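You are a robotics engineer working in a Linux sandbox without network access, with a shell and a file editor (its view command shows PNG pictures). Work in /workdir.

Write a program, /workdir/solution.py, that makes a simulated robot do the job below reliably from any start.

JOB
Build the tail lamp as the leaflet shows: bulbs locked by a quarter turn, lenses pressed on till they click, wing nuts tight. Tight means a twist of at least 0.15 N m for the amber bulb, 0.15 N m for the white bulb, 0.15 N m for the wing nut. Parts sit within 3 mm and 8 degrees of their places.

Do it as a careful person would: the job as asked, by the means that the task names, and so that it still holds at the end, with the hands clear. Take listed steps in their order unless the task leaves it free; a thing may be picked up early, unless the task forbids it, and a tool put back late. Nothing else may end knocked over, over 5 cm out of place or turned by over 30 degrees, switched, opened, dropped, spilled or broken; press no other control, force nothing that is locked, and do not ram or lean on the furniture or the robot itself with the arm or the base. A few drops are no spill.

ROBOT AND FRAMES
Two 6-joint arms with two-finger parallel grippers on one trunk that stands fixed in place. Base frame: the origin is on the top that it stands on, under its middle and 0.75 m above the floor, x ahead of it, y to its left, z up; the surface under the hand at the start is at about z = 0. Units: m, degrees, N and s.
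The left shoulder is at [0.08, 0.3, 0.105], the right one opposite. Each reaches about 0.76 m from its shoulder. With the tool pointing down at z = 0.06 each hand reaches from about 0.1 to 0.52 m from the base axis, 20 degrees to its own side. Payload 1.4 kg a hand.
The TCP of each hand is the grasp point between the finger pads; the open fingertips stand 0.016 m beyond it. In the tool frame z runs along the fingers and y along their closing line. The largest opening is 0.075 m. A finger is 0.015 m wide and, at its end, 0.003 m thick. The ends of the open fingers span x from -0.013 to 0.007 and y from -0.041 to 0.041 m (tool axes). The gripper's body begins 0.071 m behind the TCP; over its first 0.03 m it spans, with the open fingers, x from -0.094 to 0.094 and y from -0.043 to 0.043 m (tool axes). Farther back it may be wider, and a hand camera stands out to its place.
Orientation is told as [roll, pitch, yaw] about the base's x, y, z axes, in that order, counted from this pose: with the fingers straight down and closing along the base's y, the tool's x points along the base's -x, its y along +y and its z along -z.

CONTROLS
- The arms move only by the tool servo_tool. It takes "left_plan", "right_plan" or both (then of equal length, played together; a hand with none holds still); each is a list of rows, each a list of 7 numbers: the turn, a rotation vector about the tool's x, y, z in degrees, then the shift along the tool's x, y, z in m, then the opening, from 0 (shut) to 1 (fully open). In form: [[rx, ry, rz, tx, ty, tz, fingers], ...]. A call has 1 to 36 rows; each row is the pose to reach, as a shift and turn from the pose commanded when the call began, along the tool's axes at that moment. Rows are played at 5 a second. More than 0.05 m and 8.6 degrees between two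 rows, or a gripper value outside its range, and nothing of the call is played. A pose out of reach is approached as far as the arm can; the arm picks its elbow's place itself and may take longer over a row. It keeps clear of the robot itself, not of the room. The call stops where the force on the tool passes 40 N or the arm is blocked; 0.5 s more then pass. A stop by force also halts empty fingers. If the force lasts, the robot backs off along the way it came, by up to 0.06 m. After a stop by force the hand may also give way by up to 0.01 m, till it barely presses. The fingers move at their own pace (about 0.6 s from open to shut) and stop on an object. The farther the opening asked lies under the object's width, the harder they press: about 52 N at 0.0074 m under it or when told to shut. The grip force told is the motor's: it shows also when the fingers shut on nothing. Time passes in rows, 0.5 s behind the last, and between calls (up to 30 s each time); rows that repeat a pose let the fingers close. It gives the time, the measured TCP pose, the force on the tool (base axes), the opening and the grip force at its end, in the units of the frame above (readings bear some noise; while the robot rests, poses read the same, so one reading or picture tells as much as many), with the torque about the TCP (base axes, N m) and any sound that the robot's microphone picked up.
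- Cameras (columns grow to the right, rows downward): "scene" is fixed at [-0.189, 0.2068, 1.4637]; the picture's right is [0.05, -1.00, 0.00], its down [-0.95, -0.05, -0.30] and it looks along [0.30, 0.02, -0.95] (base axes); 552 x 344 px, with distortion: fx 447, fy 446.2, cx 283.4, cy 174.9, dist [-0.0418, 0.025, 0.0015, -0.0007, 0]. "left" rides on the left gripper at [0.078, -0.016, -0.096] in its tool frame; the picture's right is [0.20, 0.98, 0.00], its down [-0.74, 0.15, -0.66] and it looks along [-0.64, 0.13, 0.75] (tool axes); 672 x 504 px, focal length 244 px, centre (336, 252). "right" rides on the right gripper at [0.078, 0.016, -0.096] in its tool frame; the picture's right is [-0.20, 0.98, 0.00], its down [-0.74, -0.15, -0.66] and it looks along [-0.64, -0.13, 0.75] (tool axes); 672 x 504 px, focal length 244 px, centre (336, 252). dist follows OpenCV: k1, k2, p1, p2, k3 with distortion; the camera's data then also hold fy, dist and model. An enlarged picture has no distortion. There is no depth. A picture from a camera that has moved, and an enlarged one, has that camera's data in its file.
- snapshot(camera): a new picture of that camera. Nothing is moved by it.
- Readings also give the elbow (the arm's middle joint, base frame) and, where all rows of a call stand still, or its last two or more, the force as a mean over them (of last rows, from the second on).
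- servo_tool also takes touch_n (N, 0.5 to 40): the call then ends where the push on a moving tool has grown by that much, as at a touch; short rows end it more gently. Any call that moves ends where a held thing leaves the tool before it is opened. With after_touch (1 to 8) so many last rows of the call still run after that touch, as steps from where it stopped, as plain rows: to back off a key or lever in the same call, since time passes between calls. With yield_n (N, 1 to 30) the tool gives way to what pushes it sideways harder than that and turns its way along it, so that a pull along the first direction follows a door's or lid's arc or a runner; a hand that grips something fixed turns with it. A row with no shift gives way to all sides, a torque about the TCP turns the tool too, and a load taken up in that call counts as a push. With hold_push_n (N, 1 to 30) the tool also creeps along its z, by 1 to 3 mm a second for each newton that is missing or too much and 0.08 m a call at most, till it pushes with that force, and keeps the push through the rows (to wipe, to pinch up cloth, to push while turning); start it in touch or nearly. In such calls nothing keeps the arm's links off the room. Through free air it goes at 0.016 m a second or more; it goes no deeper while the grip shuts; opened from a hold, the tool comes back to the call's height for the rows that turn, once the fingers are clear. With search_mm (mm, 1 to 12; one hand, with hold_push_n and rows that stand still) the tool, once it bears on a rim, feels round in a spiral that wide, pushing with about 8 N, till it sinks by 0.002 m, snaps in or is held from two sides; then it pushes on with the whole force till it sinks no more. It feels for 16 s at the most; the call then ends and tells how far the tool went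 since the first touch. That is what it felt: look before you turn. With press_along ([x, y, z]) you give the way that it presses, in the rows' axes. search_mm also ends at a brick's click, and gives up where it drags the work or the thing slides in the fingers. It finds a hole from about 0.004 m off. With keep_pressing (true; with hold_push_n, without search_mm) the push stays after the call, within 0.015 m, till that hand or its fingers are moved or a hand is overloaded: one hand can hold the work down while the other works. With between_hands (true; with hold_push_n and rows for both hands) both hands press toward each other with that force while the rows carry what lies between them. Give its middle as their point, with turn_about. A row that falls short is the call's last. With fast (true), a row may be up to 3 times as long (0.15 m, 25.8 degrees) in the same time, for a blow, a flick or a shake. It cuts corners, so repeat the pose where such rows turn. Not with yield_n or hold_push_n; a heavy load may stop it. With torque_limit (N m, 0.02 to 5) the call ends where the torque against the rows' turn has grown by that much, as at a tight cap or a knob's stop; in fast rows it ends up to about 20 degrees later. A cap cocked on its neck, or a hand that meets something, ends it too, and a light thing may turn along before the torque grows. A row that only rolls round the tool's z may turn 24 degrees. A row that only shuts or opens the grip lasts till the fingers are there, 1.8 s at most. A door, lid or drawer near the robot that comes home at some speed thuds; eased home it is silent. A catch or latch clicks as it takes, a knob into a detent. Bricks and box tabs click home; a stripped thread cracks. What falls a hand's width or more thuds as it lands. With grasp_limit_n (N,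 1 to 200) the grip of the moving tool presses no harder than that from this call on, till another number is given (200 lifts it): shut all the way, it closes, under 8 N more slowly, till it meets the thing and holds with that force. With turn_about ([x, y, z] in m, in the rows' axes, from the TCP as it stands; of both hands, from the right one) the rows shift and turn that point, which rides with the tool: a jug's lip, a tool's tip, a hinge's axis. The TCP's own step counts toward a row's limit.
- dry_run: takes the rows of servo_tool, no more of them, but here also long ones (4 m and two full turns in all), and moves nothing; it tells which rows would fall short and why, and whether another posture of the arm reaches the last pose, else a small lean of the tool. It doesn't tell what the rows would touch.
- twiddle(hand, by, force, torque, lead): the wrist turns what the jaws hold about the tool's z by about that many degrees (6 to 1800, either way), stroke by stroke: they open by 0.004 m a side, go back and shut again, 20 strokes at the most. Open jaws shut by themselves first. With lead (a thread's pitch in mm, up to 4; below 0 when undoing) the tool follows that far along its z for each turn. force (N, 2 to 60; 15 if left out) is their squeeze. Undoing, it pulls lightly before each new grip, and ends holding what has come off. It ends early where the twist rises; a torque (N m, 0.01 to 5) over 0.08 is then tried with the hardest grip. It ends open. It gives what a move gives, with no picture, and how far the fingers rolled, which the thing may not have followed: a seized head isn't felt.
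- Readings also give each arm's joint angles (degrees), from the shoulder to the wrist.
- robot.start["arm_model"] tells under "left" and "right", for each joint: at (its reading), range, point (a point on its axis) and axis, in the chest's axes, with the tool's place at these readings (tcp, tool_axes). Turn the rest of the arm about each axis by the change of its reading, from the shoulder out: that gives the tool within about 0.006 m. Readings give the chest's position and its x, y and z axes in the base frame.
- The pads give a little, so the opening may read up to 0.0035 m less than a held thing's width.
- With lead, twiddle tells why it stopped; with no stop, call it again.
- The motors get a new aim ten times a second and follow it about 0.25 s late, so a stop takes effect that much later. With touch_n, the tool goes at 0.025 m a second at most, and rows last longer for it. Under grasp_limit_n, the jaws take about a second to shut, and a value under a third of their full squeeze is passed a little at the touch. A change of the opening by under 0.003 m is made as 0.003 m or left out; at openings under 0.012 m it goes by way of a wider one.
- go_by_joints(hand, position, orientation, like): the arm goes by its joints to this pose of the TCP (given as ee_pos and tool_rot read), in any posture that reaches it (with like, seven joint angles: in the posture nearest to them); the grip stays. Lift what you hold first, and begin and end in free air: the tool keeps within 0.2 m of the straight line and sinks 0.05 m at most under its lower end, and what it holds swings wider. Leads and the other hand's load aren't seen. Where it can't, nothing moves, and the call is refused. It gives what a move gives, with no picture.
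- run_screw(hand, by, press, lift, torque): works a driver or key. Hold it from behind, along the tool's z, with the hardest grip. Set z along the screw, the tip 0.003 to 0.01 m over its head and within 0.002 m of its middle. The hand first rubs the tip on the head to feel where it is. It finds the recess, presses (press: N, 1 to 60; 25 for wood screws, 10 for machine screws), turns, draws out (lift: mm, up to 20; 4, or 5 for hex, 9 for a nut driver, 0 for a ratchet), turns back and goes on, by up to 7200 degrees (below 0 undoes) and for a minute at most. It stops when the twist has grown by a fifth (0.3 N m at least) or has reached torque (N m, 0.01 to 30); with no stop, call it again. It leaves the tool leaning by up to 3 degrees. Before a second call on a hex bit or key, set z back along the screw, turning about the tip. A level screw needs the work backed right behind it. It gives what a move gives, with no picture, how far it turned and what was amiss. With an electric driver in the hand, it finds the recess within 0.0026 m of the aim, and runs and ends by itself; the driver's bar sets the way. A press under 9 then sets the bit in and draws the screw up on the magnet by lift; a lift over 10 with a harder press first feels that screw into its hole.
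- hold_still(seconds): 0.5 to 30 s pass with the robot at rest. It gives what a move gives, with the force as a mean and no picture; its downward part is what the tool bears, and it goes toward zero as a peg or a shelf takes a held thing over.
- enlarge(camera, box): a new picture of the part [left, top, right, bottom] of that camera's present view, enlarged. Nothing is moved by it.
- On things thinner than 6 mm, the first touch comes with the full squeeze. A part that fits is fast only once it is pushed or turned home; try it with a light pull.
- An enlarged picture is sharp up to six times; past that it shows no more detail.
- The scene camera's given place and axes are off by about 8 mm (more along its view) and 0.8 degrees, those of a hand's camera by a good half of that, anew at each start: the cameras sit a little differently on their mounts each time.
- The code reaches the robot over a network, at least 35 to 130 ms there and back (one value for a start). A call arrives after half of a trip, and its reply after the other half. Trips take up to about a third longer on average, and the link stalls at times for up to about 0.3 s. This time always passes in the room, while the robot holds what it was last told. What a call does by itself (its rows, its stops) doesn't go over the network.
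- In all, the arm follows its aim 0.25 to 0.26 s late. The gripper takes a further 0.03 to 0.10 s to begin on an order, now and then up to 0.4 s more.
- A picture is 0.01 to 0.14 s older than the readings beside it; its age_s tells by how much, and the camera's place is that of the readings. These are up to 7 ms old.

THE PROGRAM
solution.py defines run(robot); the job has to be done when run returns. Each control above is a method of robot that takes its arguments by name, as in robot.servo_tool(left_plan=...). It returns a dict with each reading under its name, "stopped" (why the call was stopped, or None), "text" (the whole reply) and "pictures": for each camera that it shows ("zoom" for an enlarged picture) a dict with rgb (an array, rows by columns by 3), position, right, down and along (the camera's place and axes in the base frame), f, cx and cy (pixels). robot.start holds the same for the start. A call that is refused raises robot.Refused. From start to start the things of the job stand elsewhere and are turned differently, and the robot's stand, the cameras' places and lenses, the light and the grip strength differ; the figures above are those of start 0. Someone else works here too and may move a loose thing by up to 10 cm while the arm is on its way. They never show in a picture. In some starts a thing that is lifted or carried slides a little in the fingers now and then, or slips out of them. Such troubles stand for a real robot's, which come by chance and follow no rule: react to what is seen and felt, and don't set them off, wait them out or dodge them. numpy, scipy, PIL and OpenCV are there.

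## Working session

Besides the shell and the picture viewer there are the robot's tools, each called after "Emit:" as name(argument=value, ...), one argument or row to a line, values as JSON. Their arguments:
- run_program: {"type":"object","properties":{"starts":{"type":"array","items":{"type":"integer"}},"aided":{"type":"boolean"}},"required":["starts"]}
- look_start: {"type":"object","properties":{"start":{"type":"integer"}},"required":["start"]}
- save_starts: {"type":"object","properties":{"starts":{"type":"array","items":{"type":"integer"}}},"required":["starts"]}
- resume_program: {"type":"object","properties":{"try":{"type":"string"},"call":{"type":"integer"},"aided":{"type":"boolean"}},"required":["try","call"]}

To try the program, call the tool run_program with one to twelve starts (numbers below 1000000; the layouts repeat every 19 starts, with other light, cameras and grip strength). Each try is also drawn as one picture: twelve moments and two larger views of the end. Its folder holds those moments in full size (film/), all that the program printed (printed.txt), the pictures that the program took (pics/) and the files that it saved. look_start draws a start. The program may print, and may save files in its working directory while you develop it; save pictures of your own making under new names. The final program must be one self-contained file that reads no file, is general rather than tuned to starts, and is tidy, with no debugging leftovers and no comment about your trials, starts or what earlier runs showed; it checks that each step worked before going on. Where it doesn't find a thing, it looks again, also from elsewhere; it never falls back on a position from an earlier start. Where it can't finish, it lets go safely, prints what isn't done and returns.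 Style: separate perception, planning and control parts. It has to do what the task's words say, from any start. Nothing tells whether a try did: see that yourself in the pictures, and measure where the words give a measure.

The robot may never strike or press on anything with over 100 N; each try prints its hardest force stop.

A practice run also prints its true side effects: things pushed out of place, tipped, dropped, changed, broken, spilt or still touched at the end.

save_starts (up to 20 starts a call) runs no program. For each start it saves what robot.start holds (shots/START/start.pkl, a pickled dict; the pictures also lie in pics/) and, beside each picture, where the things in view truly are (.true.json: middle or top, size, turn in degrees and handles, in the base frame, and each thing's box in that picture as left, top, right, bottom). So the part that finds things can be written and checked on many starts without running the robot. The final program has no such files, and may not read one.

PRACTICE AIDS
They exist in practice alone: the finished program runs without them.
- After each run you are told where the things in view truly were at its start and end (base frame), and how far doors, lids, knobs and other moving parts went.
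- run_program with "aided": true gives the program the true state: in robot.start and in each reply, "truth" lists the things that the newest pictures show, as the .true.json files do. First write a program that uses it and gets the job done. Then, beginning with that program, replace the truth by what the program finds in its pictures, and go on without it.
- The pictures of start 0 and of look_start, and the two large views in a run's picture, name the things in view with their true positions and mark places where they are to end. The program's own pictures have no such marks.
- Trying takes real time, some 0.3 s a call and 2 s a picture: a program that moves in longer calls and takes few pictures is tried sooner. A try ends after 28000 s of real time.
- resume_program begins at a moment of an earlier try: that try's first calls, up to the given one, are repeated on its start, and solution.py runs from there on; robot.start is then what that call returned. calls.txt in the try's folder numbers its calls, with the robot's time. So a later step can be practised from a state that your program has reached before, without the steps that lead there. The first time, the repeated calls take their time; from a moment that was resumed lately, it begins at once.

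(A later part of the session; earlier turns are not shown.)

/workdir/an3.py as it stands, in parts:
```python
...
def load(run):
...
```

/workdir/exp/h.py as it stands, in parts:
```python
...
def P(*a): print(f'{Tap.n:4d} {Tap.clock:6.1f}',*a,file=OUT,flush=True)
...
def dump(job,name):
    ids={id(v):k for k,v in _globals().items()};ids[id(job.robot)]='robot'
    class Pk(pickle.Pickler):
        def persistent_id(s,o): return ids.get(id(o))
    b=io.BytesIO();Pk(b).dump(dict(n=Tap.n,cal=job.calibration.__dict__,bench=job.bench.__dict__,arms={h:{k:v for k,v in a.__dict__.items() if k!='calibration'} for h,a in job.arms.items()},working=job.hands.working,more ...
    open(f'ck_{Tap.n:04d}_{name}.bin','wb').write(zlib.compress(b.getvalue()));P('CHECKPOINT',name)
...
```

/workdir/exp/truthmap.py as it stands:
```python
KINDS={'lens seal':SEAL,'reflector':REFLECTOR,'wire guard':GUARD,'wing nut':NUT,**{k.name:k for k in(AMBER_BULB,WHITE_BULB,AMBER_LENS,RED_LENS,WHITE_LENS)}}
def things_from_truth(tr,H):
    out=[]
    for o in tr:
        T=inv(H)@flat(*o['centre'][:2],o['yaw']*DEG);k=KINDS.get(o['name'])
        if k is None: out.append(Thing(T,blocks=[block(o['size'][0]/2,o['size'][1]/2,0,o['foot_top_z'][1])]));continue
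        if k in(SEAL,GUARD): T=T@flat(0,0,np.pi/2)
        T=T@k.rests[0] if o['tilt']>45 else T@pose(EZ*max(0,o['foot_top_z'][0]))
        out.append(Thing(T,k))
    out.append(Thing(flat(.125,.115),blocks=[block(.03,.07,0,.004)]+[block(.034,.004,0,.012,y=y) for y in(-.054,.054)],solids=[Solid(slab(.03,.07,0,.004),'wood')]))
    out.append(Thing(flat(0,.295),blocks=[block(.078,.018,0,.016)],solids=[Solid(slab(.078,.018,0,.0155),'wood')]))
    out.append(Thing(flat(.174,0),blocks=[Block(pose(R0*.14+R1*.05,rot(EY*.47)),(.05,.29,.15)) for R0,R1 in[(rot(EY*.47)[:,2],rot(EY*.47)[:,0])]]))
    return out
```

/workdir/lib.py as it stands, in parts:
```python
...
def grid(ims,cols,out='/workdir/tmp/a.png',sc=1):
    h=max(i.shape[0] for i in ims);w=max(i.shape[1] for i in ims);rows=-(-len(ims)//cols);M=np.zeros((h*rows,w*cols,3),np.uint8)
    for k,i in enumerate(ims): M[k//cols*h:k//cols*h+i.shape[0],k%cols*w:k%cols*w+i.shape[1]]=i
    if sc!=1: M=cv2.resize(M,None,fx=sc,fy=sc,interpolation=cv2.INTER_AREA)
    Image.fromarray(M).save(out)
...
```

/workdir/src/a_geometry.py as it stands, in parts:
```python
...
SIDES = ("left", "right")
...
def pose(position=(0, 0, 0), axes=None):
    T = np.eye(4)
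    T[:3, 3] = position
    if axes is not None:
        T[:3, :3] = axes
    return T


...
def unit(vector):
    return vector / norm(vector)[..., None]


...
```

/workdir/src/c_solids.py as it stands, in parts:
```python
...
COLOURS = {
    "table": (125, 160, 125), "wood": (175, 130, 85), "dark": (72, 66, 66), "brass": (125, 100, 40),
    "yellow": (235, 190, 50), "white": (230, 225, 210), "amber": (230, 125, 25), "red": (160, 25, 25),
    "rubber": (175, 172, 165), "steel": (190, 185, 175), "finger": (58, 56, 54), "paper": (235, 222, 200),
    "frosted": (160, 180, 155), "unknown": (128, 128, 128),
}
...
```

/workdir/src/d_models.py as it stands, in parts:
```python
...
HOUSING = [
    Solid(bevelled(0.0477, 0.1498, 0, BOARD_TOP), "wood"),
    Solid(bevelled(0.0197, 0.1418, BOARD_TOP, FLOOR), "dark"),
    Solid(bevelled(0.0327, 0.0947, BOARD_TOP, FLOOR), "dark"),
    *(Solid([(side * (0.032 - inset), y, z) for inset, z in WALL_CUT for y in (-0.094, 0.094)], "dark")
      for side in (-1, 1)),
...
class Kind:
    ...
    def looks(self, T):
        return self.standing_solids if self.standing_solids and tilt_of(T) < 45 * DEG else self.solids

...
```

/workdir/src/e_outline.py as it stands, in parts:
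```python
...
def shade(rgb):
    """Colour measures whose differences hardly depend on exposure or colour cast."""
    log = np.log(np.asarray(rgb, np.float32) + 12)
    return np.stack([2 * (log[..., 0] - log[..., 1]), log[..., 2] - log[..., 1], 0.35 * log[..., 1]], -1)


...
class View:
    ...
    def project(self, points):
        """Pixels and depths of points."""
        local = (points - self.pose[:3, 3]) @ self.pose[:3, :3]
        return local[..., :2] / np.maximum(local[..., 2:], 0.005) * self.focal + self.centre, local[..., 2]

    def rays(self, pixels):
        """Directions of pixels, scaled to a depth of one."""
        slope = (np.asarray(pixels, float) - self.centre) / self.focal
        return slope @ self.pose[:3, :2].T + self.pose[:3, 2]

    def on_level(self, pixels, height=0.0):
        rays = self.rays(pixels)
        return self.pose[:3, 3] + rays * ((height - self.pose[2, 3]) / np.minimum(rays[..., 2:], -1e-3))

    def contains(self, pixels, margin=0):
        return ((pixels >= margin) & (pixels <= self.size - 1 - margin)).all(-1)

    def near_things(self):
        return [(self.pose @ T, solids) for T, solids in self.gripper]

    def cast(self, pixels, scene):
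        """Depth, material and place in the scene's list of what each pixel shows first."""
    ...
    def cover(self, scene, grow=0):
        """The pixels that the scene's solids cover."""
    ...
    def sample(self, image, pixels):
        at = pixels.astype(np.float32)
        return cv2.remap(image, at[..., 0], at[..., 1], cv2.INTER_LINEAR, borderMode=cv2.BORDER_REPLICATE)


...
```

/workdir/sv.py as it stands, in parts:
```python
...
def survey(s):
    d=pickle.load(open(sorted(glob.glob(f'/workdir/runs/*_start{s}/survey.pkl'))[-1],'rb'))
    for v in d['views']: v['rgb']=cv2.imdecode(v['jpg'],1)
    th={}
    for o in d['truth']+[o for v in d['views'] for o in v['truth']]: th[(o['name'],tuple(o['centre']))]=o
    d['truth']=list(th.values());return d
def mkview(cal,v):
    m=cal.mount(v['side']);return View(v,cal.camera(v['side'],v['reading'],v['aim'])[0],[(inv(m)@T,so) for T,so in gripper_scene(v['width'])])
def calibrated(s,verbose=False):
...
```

View /workdir/tmp/a.png

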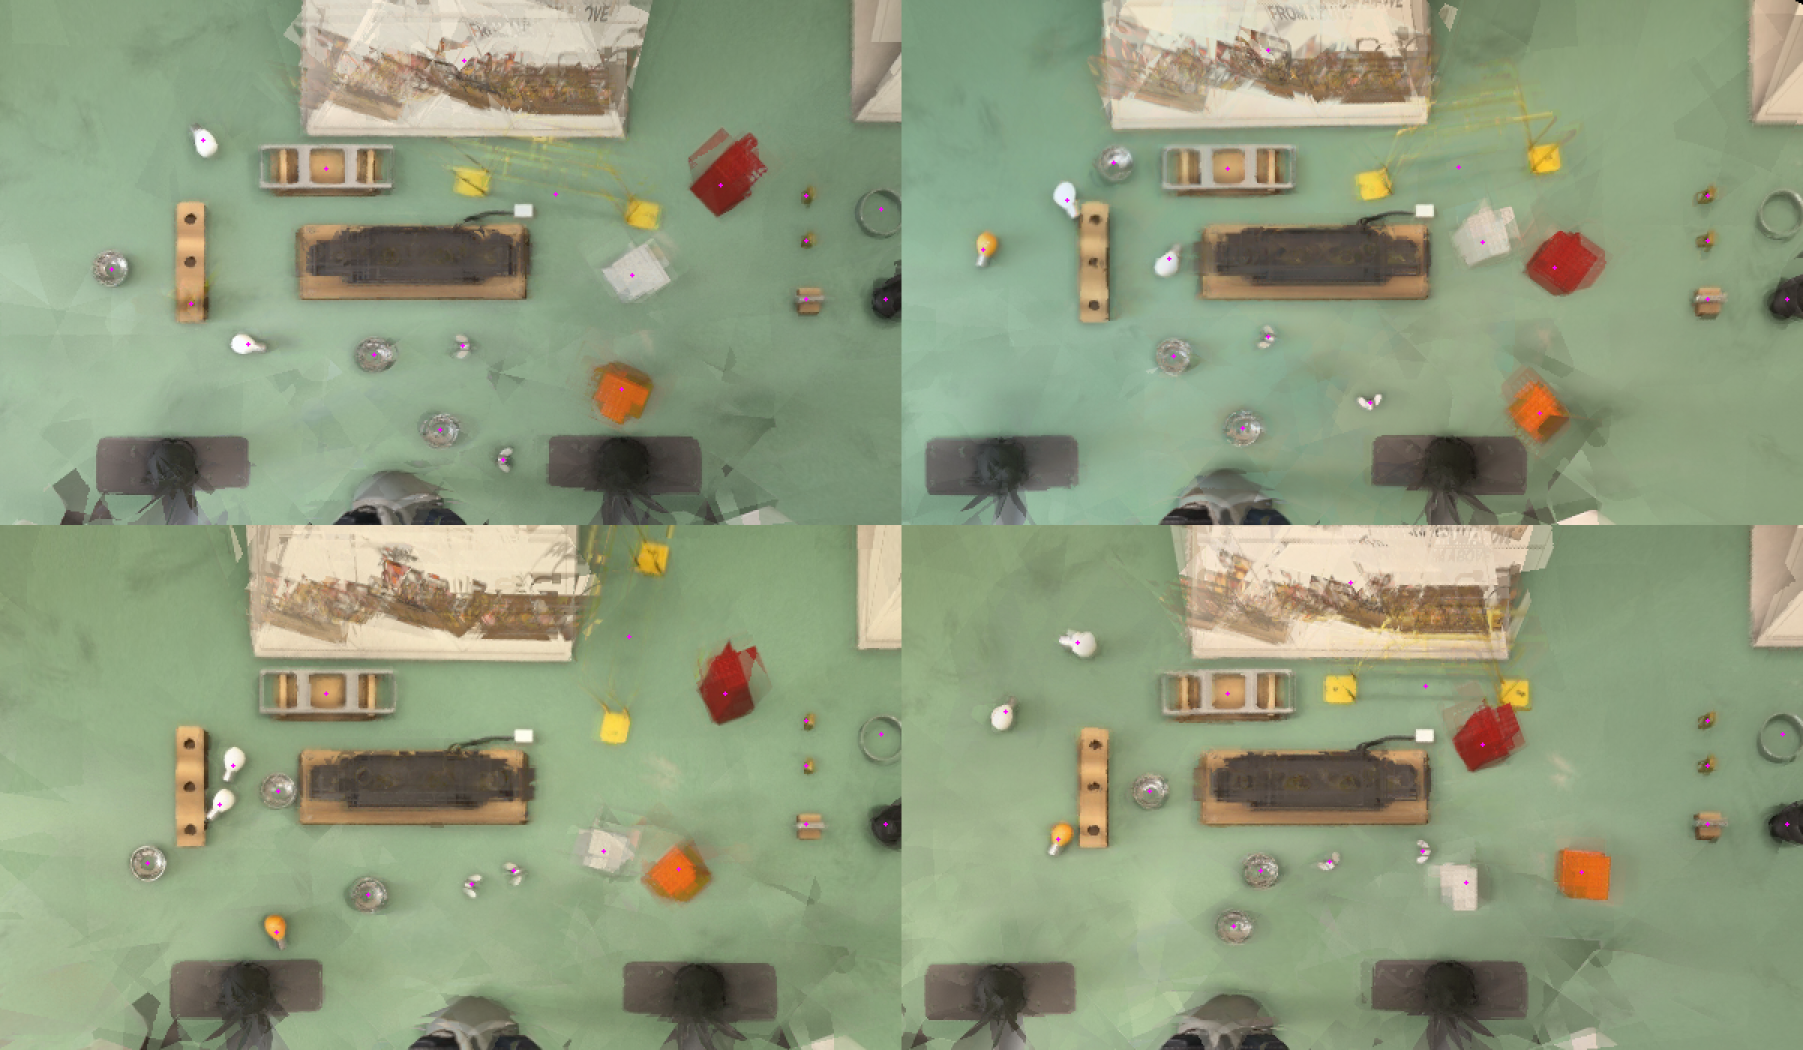

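```bash
cd /workdir; cat > t22.py <<'E'
from sv import *
d=survey(int(sys.argv[1]))
grid([v['rgb'] for v in d['views']],6,sc=.45)
E
python3 t22.py 6
```

```text
(no output)
```

View /workdir/tmp/a.png

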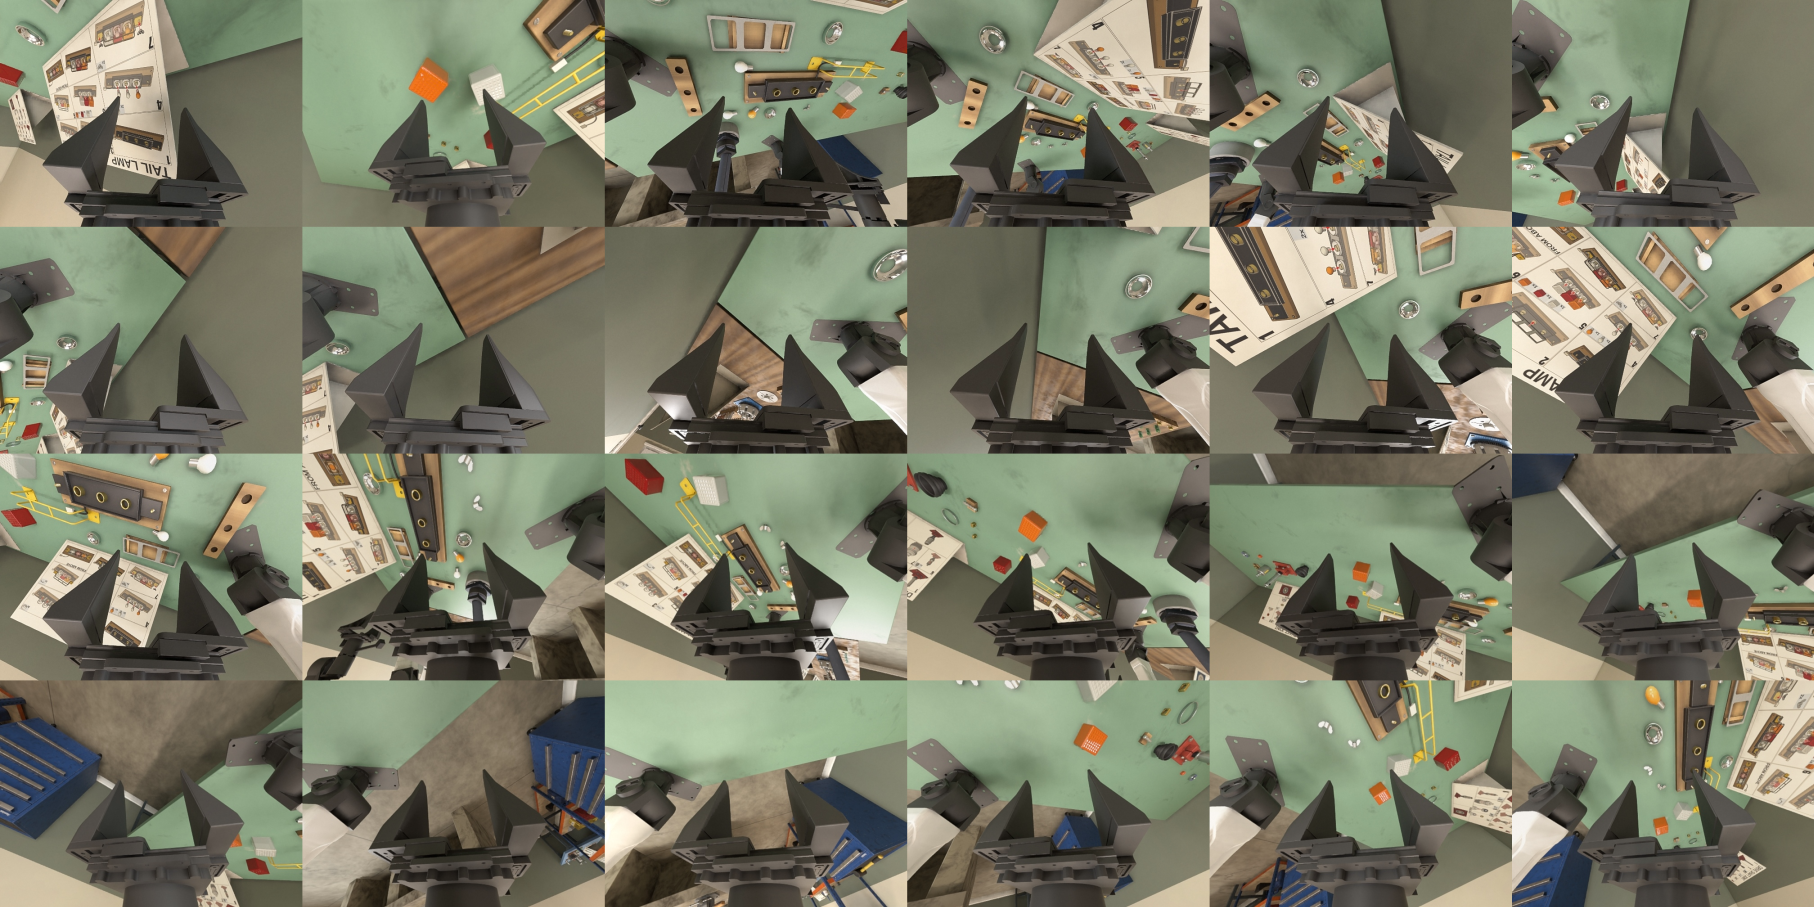

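```bash
cd /workdir; cat > t23.py <<'E'
from sv import *
import json
print({tuple(sorted(json.load(open(f)).keys())) for f in glob.glob('shots/*/pics/*left.json')+glob.glob('shots/*/pics/*right.json')})
ALL=[0,2,6,9,12,13,20,22,23,24,26,27,29,30,33,34,35,36]
for s in ALL:
    d,cal,H=calibrated(s);out=[]
    for side in SIDES:
        R=[];
        for v in d['views']:
            if v['side']!=side: continue
            w=mkview(cal,v);px=np.stack(np.meshgrid(np.arange(4,672,8),np.arange(4,504,8)),-1);P=w.on_level(px)
            ok=(np.abs(P[...,1])<.5)&(P[...,0]>-.22)&(P[...,0]<.16)&~w.cover(w.near_things(),8)[4::8,4::8]
            if ok.sum()>300: R.append(np.median(w.rgb[4::8,4::8][ok],0));f=v['f']
        R=np.array(R);out+=[side,round(f),np.median(R,0),shade(np.median(R,0)),R[:,1].min(),R[:,1].max()]
    print(s,*out)
E
python3 t23.py
```

```text
{('age_s', 'along', 'cx', 'cy', 'down', 'f', 'position', 'right')}
0 left 244 [153.5 175.  142. ] [-0.24 -0.19  1.83] 152.0 193.0 right 244 [152.5 170.5 137.5] [-0.21 -0.2   1.82] 164.0 181.0
2 left 244 [145.5 170.  136.5] [-0.29 -0.2   1.82] 152.0 182.0 right 244 [171.  190.5 149. ] [-0.2  -0.23  1.86] 175.0 212.0
6 left 244 [131. 146. 116.] [-0.2  -0.21  1.77] 131.0 164.0 right 244 [142.5  163.5  131.25] [-0.25 -0.2   1.81] 153.0 196.0
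9 left 244 [168.5 178.  134. ] [-0.1  -0.26  1.84] 160.0 192.0 right 244 [158.75 170.   133.  ] [-0.13 -0.23  1.82] 156.0 189.0
12 left 244 [178.5 195.  154.5] [-0.17 -0.22  1.87] 163.0 208.0 right 244 [160.5 182.  146.5] [-0.23 -0.2   1.84] 160.0 198.0
13 left 244 [155.5 178.5 146.5] [-0.26 -0.18  1.84] 165.0 188.0 right 244 [181.  203.5 158.5] [-0.22 -0.23  1.88] 183.0 221.0
20 left 244 [157.5 179.5 149. ] [-0.24 -0.17  1.84] 169.0 199.0 right 244 [134.25 150.   123.  ] [-0.2  -0.18  1.78] 139.0 167.0
22 left 244 [140.5 157.  124.5] [-0.21 -0.21  1.8 ] 147.0 175.0 right 244 [141.5 162.5 135. ] [-0.26 -0.17  1.81] 153.0 178.0
23 left 244 [152.5 168.5 133.5] [-0.19 -0.22  1.82] 155.0 179.0 right 244 [150.  168.  133.5] [-0.21 -0.21  1.82] 157.0 187.0
24 left 244 [144.5 171.  139. ] [-0.31 -0.19  1.82] 159.0 194.0 right 244 [156.5 178.5 143. ] [-0.25 -0.21  1.84] 162.0 199.0
26 left 244 [162.5 185.  148.5] [-0.24 -0.2   1.85] 167.0 195.0 right 244 [158.  183.5 147.5] [-0.28 -0.2   1.85] 163.0 196.0
27 left 244 [140.5 164.5 135. ] [-0.29 -0.18  1.81] 150.0 178.0 right 244 [150.  163.5 134. ] [-0.16 -0.18  1.81] 158.0 181.0
29 left 244 [137.5 170.5 144. ] [-0.4  -0.16  1.82] 154.0 199.0 right 244 [147.  161.5 128.5] [-0.17 -0.21  1.8 ] 144.0 180.0
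30 left 244 [149.5 168.5 131.5] [-0.22 -0.23  1.82] 153.0 188.0 right 244 [156.  175.5 137. ] [-0.22 -0.23  1.83] 164.0 197.0
33 left 244 [158.5 184.  151.5] [-0.28 -0.18  1.85] 171.0 207.0 right 244 [165.5 187.  152.5] [-0.23 -0.19  1.85] 165.0 204.0
34 left 244 [153.5 173.5 141. ] [-0.23 -0.19  1.83] 158.0 190.0 right 244 [146.  166.  134.5] [-0.24 -0.19  1.81] 151.0 183.0
35 left 244 [156.  173.5 136.5] [-0.2  -0.22  1.83] 156.0 206.0 right 244 [149.5 164.5 133.5] [-0.18 -0.19  1.81] 146.0 173.0
36 left 244 [142.5  166.   131.75] [-0.28 -0.21  1.81] 153.0 184.0 right 244 [144. 174. 141.] [-0.35 -0.2   1.83] 158.0 182.0
```

```bash
cd /workdir; cat > t24.py <<'E'
from sv import *
ALL=[0,2,6,9,12,13,20,22,23,24,26,27,29,30,33,34,35,36]
S={}
for s in ALL:
    d,cal,H=calibrated(s);things=[t for t in things_from_truth([o for o in d['truth'] if o['name'] in KINDS],H)]
    things=[t for t in things if t.kind or t.solids]
    scene=[(np.eye(4),HOUSING)]+[(t.pose,t.kind.looks(t.pose) if t.kind else t.solids) for t in things];names=['housing']+[t.kind.name if t.kind else 'fix' for t in things]
    px=np.stack(np.meshgrid(np.arange(1,672,3),np.arange(1,504,3)),-1).reshape(-1,2)
    for side in SIDES:
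        out=[]
        for v in d['views']:
            if v['side']!=side: continue
            w=mkview(cal,v);dep,mat,own=w.cast(px,scene);P=w.on_level(px)
            lab=(mat*50+own+1).reshape(168,224).astype(np.float32);inner=(cv2.erode(lab,np.ones((3,3)))==cv2.dilate(lab,np.ones((3,3)))).ravel()
            ok=inner&(np.abs(P[:,1])<.48)&(P[:,0]>-.19)&(P[:,0]<.165)&~w.cover(w.near_things(),12)[1::3,1::3].ravel()&(unit(w.rays(px))[:,2]<-.45)
            out.append(np.c_[shade(w.rgb[1::3,1::3].reshape(-1,3)),mat,own][ok])
        out=np.vstack(out);ref=np.median(out[out[:,4]<0,:3],0);out[:,:3]-=ref
        for m,o in {(int(a),int(b)) for a,b in out[:,3:]}:
            S.setdefault((list(COLOURS)[m],names[o] if o>=0 else ''),[]).append(out[(out[:,3]==m)&(out[:,4]==o),:3])
for k in sorted(S):
    a=np.vstack(S[k])*(1,1,1/.35);print(k,len(a),*[np.percentile(a[:,i],[5,25,50,75,95]) for i in range(3)])
pickle.dump({k:np.vstack(v)[::5] for k,v in S.items()},open('tmp/S.pkl','wb'))
E
python3 t24.py
```

```text
('amber', 'amber bulb') 3286 [-0.    0.1   0.39  0.68  1.06] [-0.85 -0.47 -0.16  0.    0.14] [-0.46 -0.15 -0.01  0.12  0.29]
('amber', 'amber lens') 37480 [0.38 1.14 1.48 1.61 1.7 ] [-1.24 -0.93 -0.68 -0.3   0.03] [-0.87 -0.52 -0.42 -0.35 -0.01]
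('brass', 'housing') 6840 [0.34 0.44 0.54 0.64 0.78] [-0.74 -0.44 -0.3  -0.05  0.12] [-1.3  -1.07 -0.83 -0.49  0.18]
('dark', 'housing') 125111 [0.35 0.39 0.41 0.44 0.5 ] [0.04 0.1  0.12 0.13 0.15] [-1.33 -0.84 -0.68 -0.53 -0.29]
('frosted', 'white lens') 8965 [0.05 0.18 0.22 0.25 0.29] [-0.01  0.01  0.05  0.09  0.13] [-0.38 -0.3  -0.13  0.01  0.15]
('red', 'red lens') 36868 [0.35 1.56 2.33 2.7  3.2 ] [-0.06 -0.03  0.01  0.05  0.12] [-1.53 -1.29 -1.14 -0.91 -0.22]
('rubber', 'seal') 4997 [0.33 0.35 0.36 0.37 0.67] [-0.15  0.09  0.1   0.11  0.12] [-0.29  0.    0.06  0.1   0.16]
('steel', 'amber bulb') 691 [-0.01  0.09  0.53  0.97  1.17] [-1.06 -0.68 -0.26 -0.03  0.01] [-0.67 -0.37 -0.23 -0.08  0.12]
('steel', 'reflector') 29467 [-0.05  0.1   0.25  0.34  0.42] [-0.04  0.01  0.05  0.11  0.17] [-0.54 -0.3  -0.15  0.01  0.32]
('steel', 'white bulb') 1198 [-0.05  0.04  0.16  0.27  0.35] [-0.05 -0.01  0.02  0.13  0.2 ] [-0.53 -0.23 -0.06  0.24  0.35]
('steel', 'wing nut') 1240 [0.05 0.23 0.27 0.33 0.39] [0.01 0.08 0.13 0.17 0.22] [-0.7  -0.11  0.11  0.27  0.34]
('table', '') 2354580 [-0.06 -0.03  0.    0.02  0.07] [-0.03 -0.01  0.    0.01  0.03] [-0.2  -0.06  0.    0.05  0.12]
('white', 'white bulb') 6793 [-0.01  0.07  0.24  0.27  0.37] [-0.03  0.01  0.1   0.17  0.2 ] [-0.41 -0.12  0.19  0.31  0.37]
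('white', 'white lens') 32166 [0.19 0.27 0.31 0.32 0.34] [0.09 0.1  0.11 0.12 0.18] [0.1  0.19 0.23 0.27 0.32]
('wood', 'fix') 71594 [0.55 0.65 0.69 0.72 0.82] [-0.29 -0.17 -0.15 -0.12 -0.05] [-1.   -0.3  -0.12 -0.01  0.11]
('wood', 'housing') 64950 [0.57 0.65 0.68 0.71 0.74] [-0.24 -0.15 -0.12 -0.1  -0.04] [-0.76 -0.36 -0.24 -0.14  0.  ]
('yellow', 'guard') 11677 [0.25 0.44 0.52 0.59 0.7 ] [-1.13 -0.87 -0.76 -0.67 -0.44] [-0.38  0.08  0.16  0.21  0.27]
```

```bash
cd /workdir; cat > t25.py <<'E'
from sv import *
import warnings;warnings.simplefilter('ignore')
V=[]
for s in [0,9,20,23,29,30,34,35]:
    d,cal,H=calibrated(s);V+=[mkview(cal,v) for v in d['views']]
for w in V: w.cov=w.cover(w.near_things(),8).astype(np.float32)
def mos(x0,x1,y0,y1,z,c=.0005):
    xs,ys=np.arange(x1,x0,-c),np.arange(y1,y0,-c);P=np.stack(np.broadcast_arrays(xs[:,None],ys[None],z),-1);L=[]
    for w in V:
        px,zz=w.project(P);ray=unit(P-w.pose[:3,3]);ok=w.contains(px)&(zz>.05)&(w.sample(w.cov,px)<.01)&(ray[...,2]<-.6)
        if ok.mean()<.5: continue
        cc=w.sample(w.rgb,px);cc[~ok]=np.nan;L.append(cc)
    M=np.nan_to_num(np.nanmedian(L,0)).astype(np.uint8)
    for x in np.arange(np.ceil(x0*100),x1*100)/100:
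        for y in np.arange(np.ceil(y0*100),y1*100)/100: cv2.circle(M,(int(round((y1-y)/c)),int(round((x1-x)/c))),1+(round(x*100)%5==0 and round(y*100)%5==0),(255,0,255),-1)
    return M
grid([mos(0,.1,-.2,0,z) for z in(0.003,.01,.022)]+[mos(.07,.17,.015,.215,z) for z in(.004,.012,.015)]+[mos(-.1,.1,.25,.35,.0155).transpose(1,0,2)],3,sc=1.4)
E
python3 t25.py
```

```text
(no output)
```

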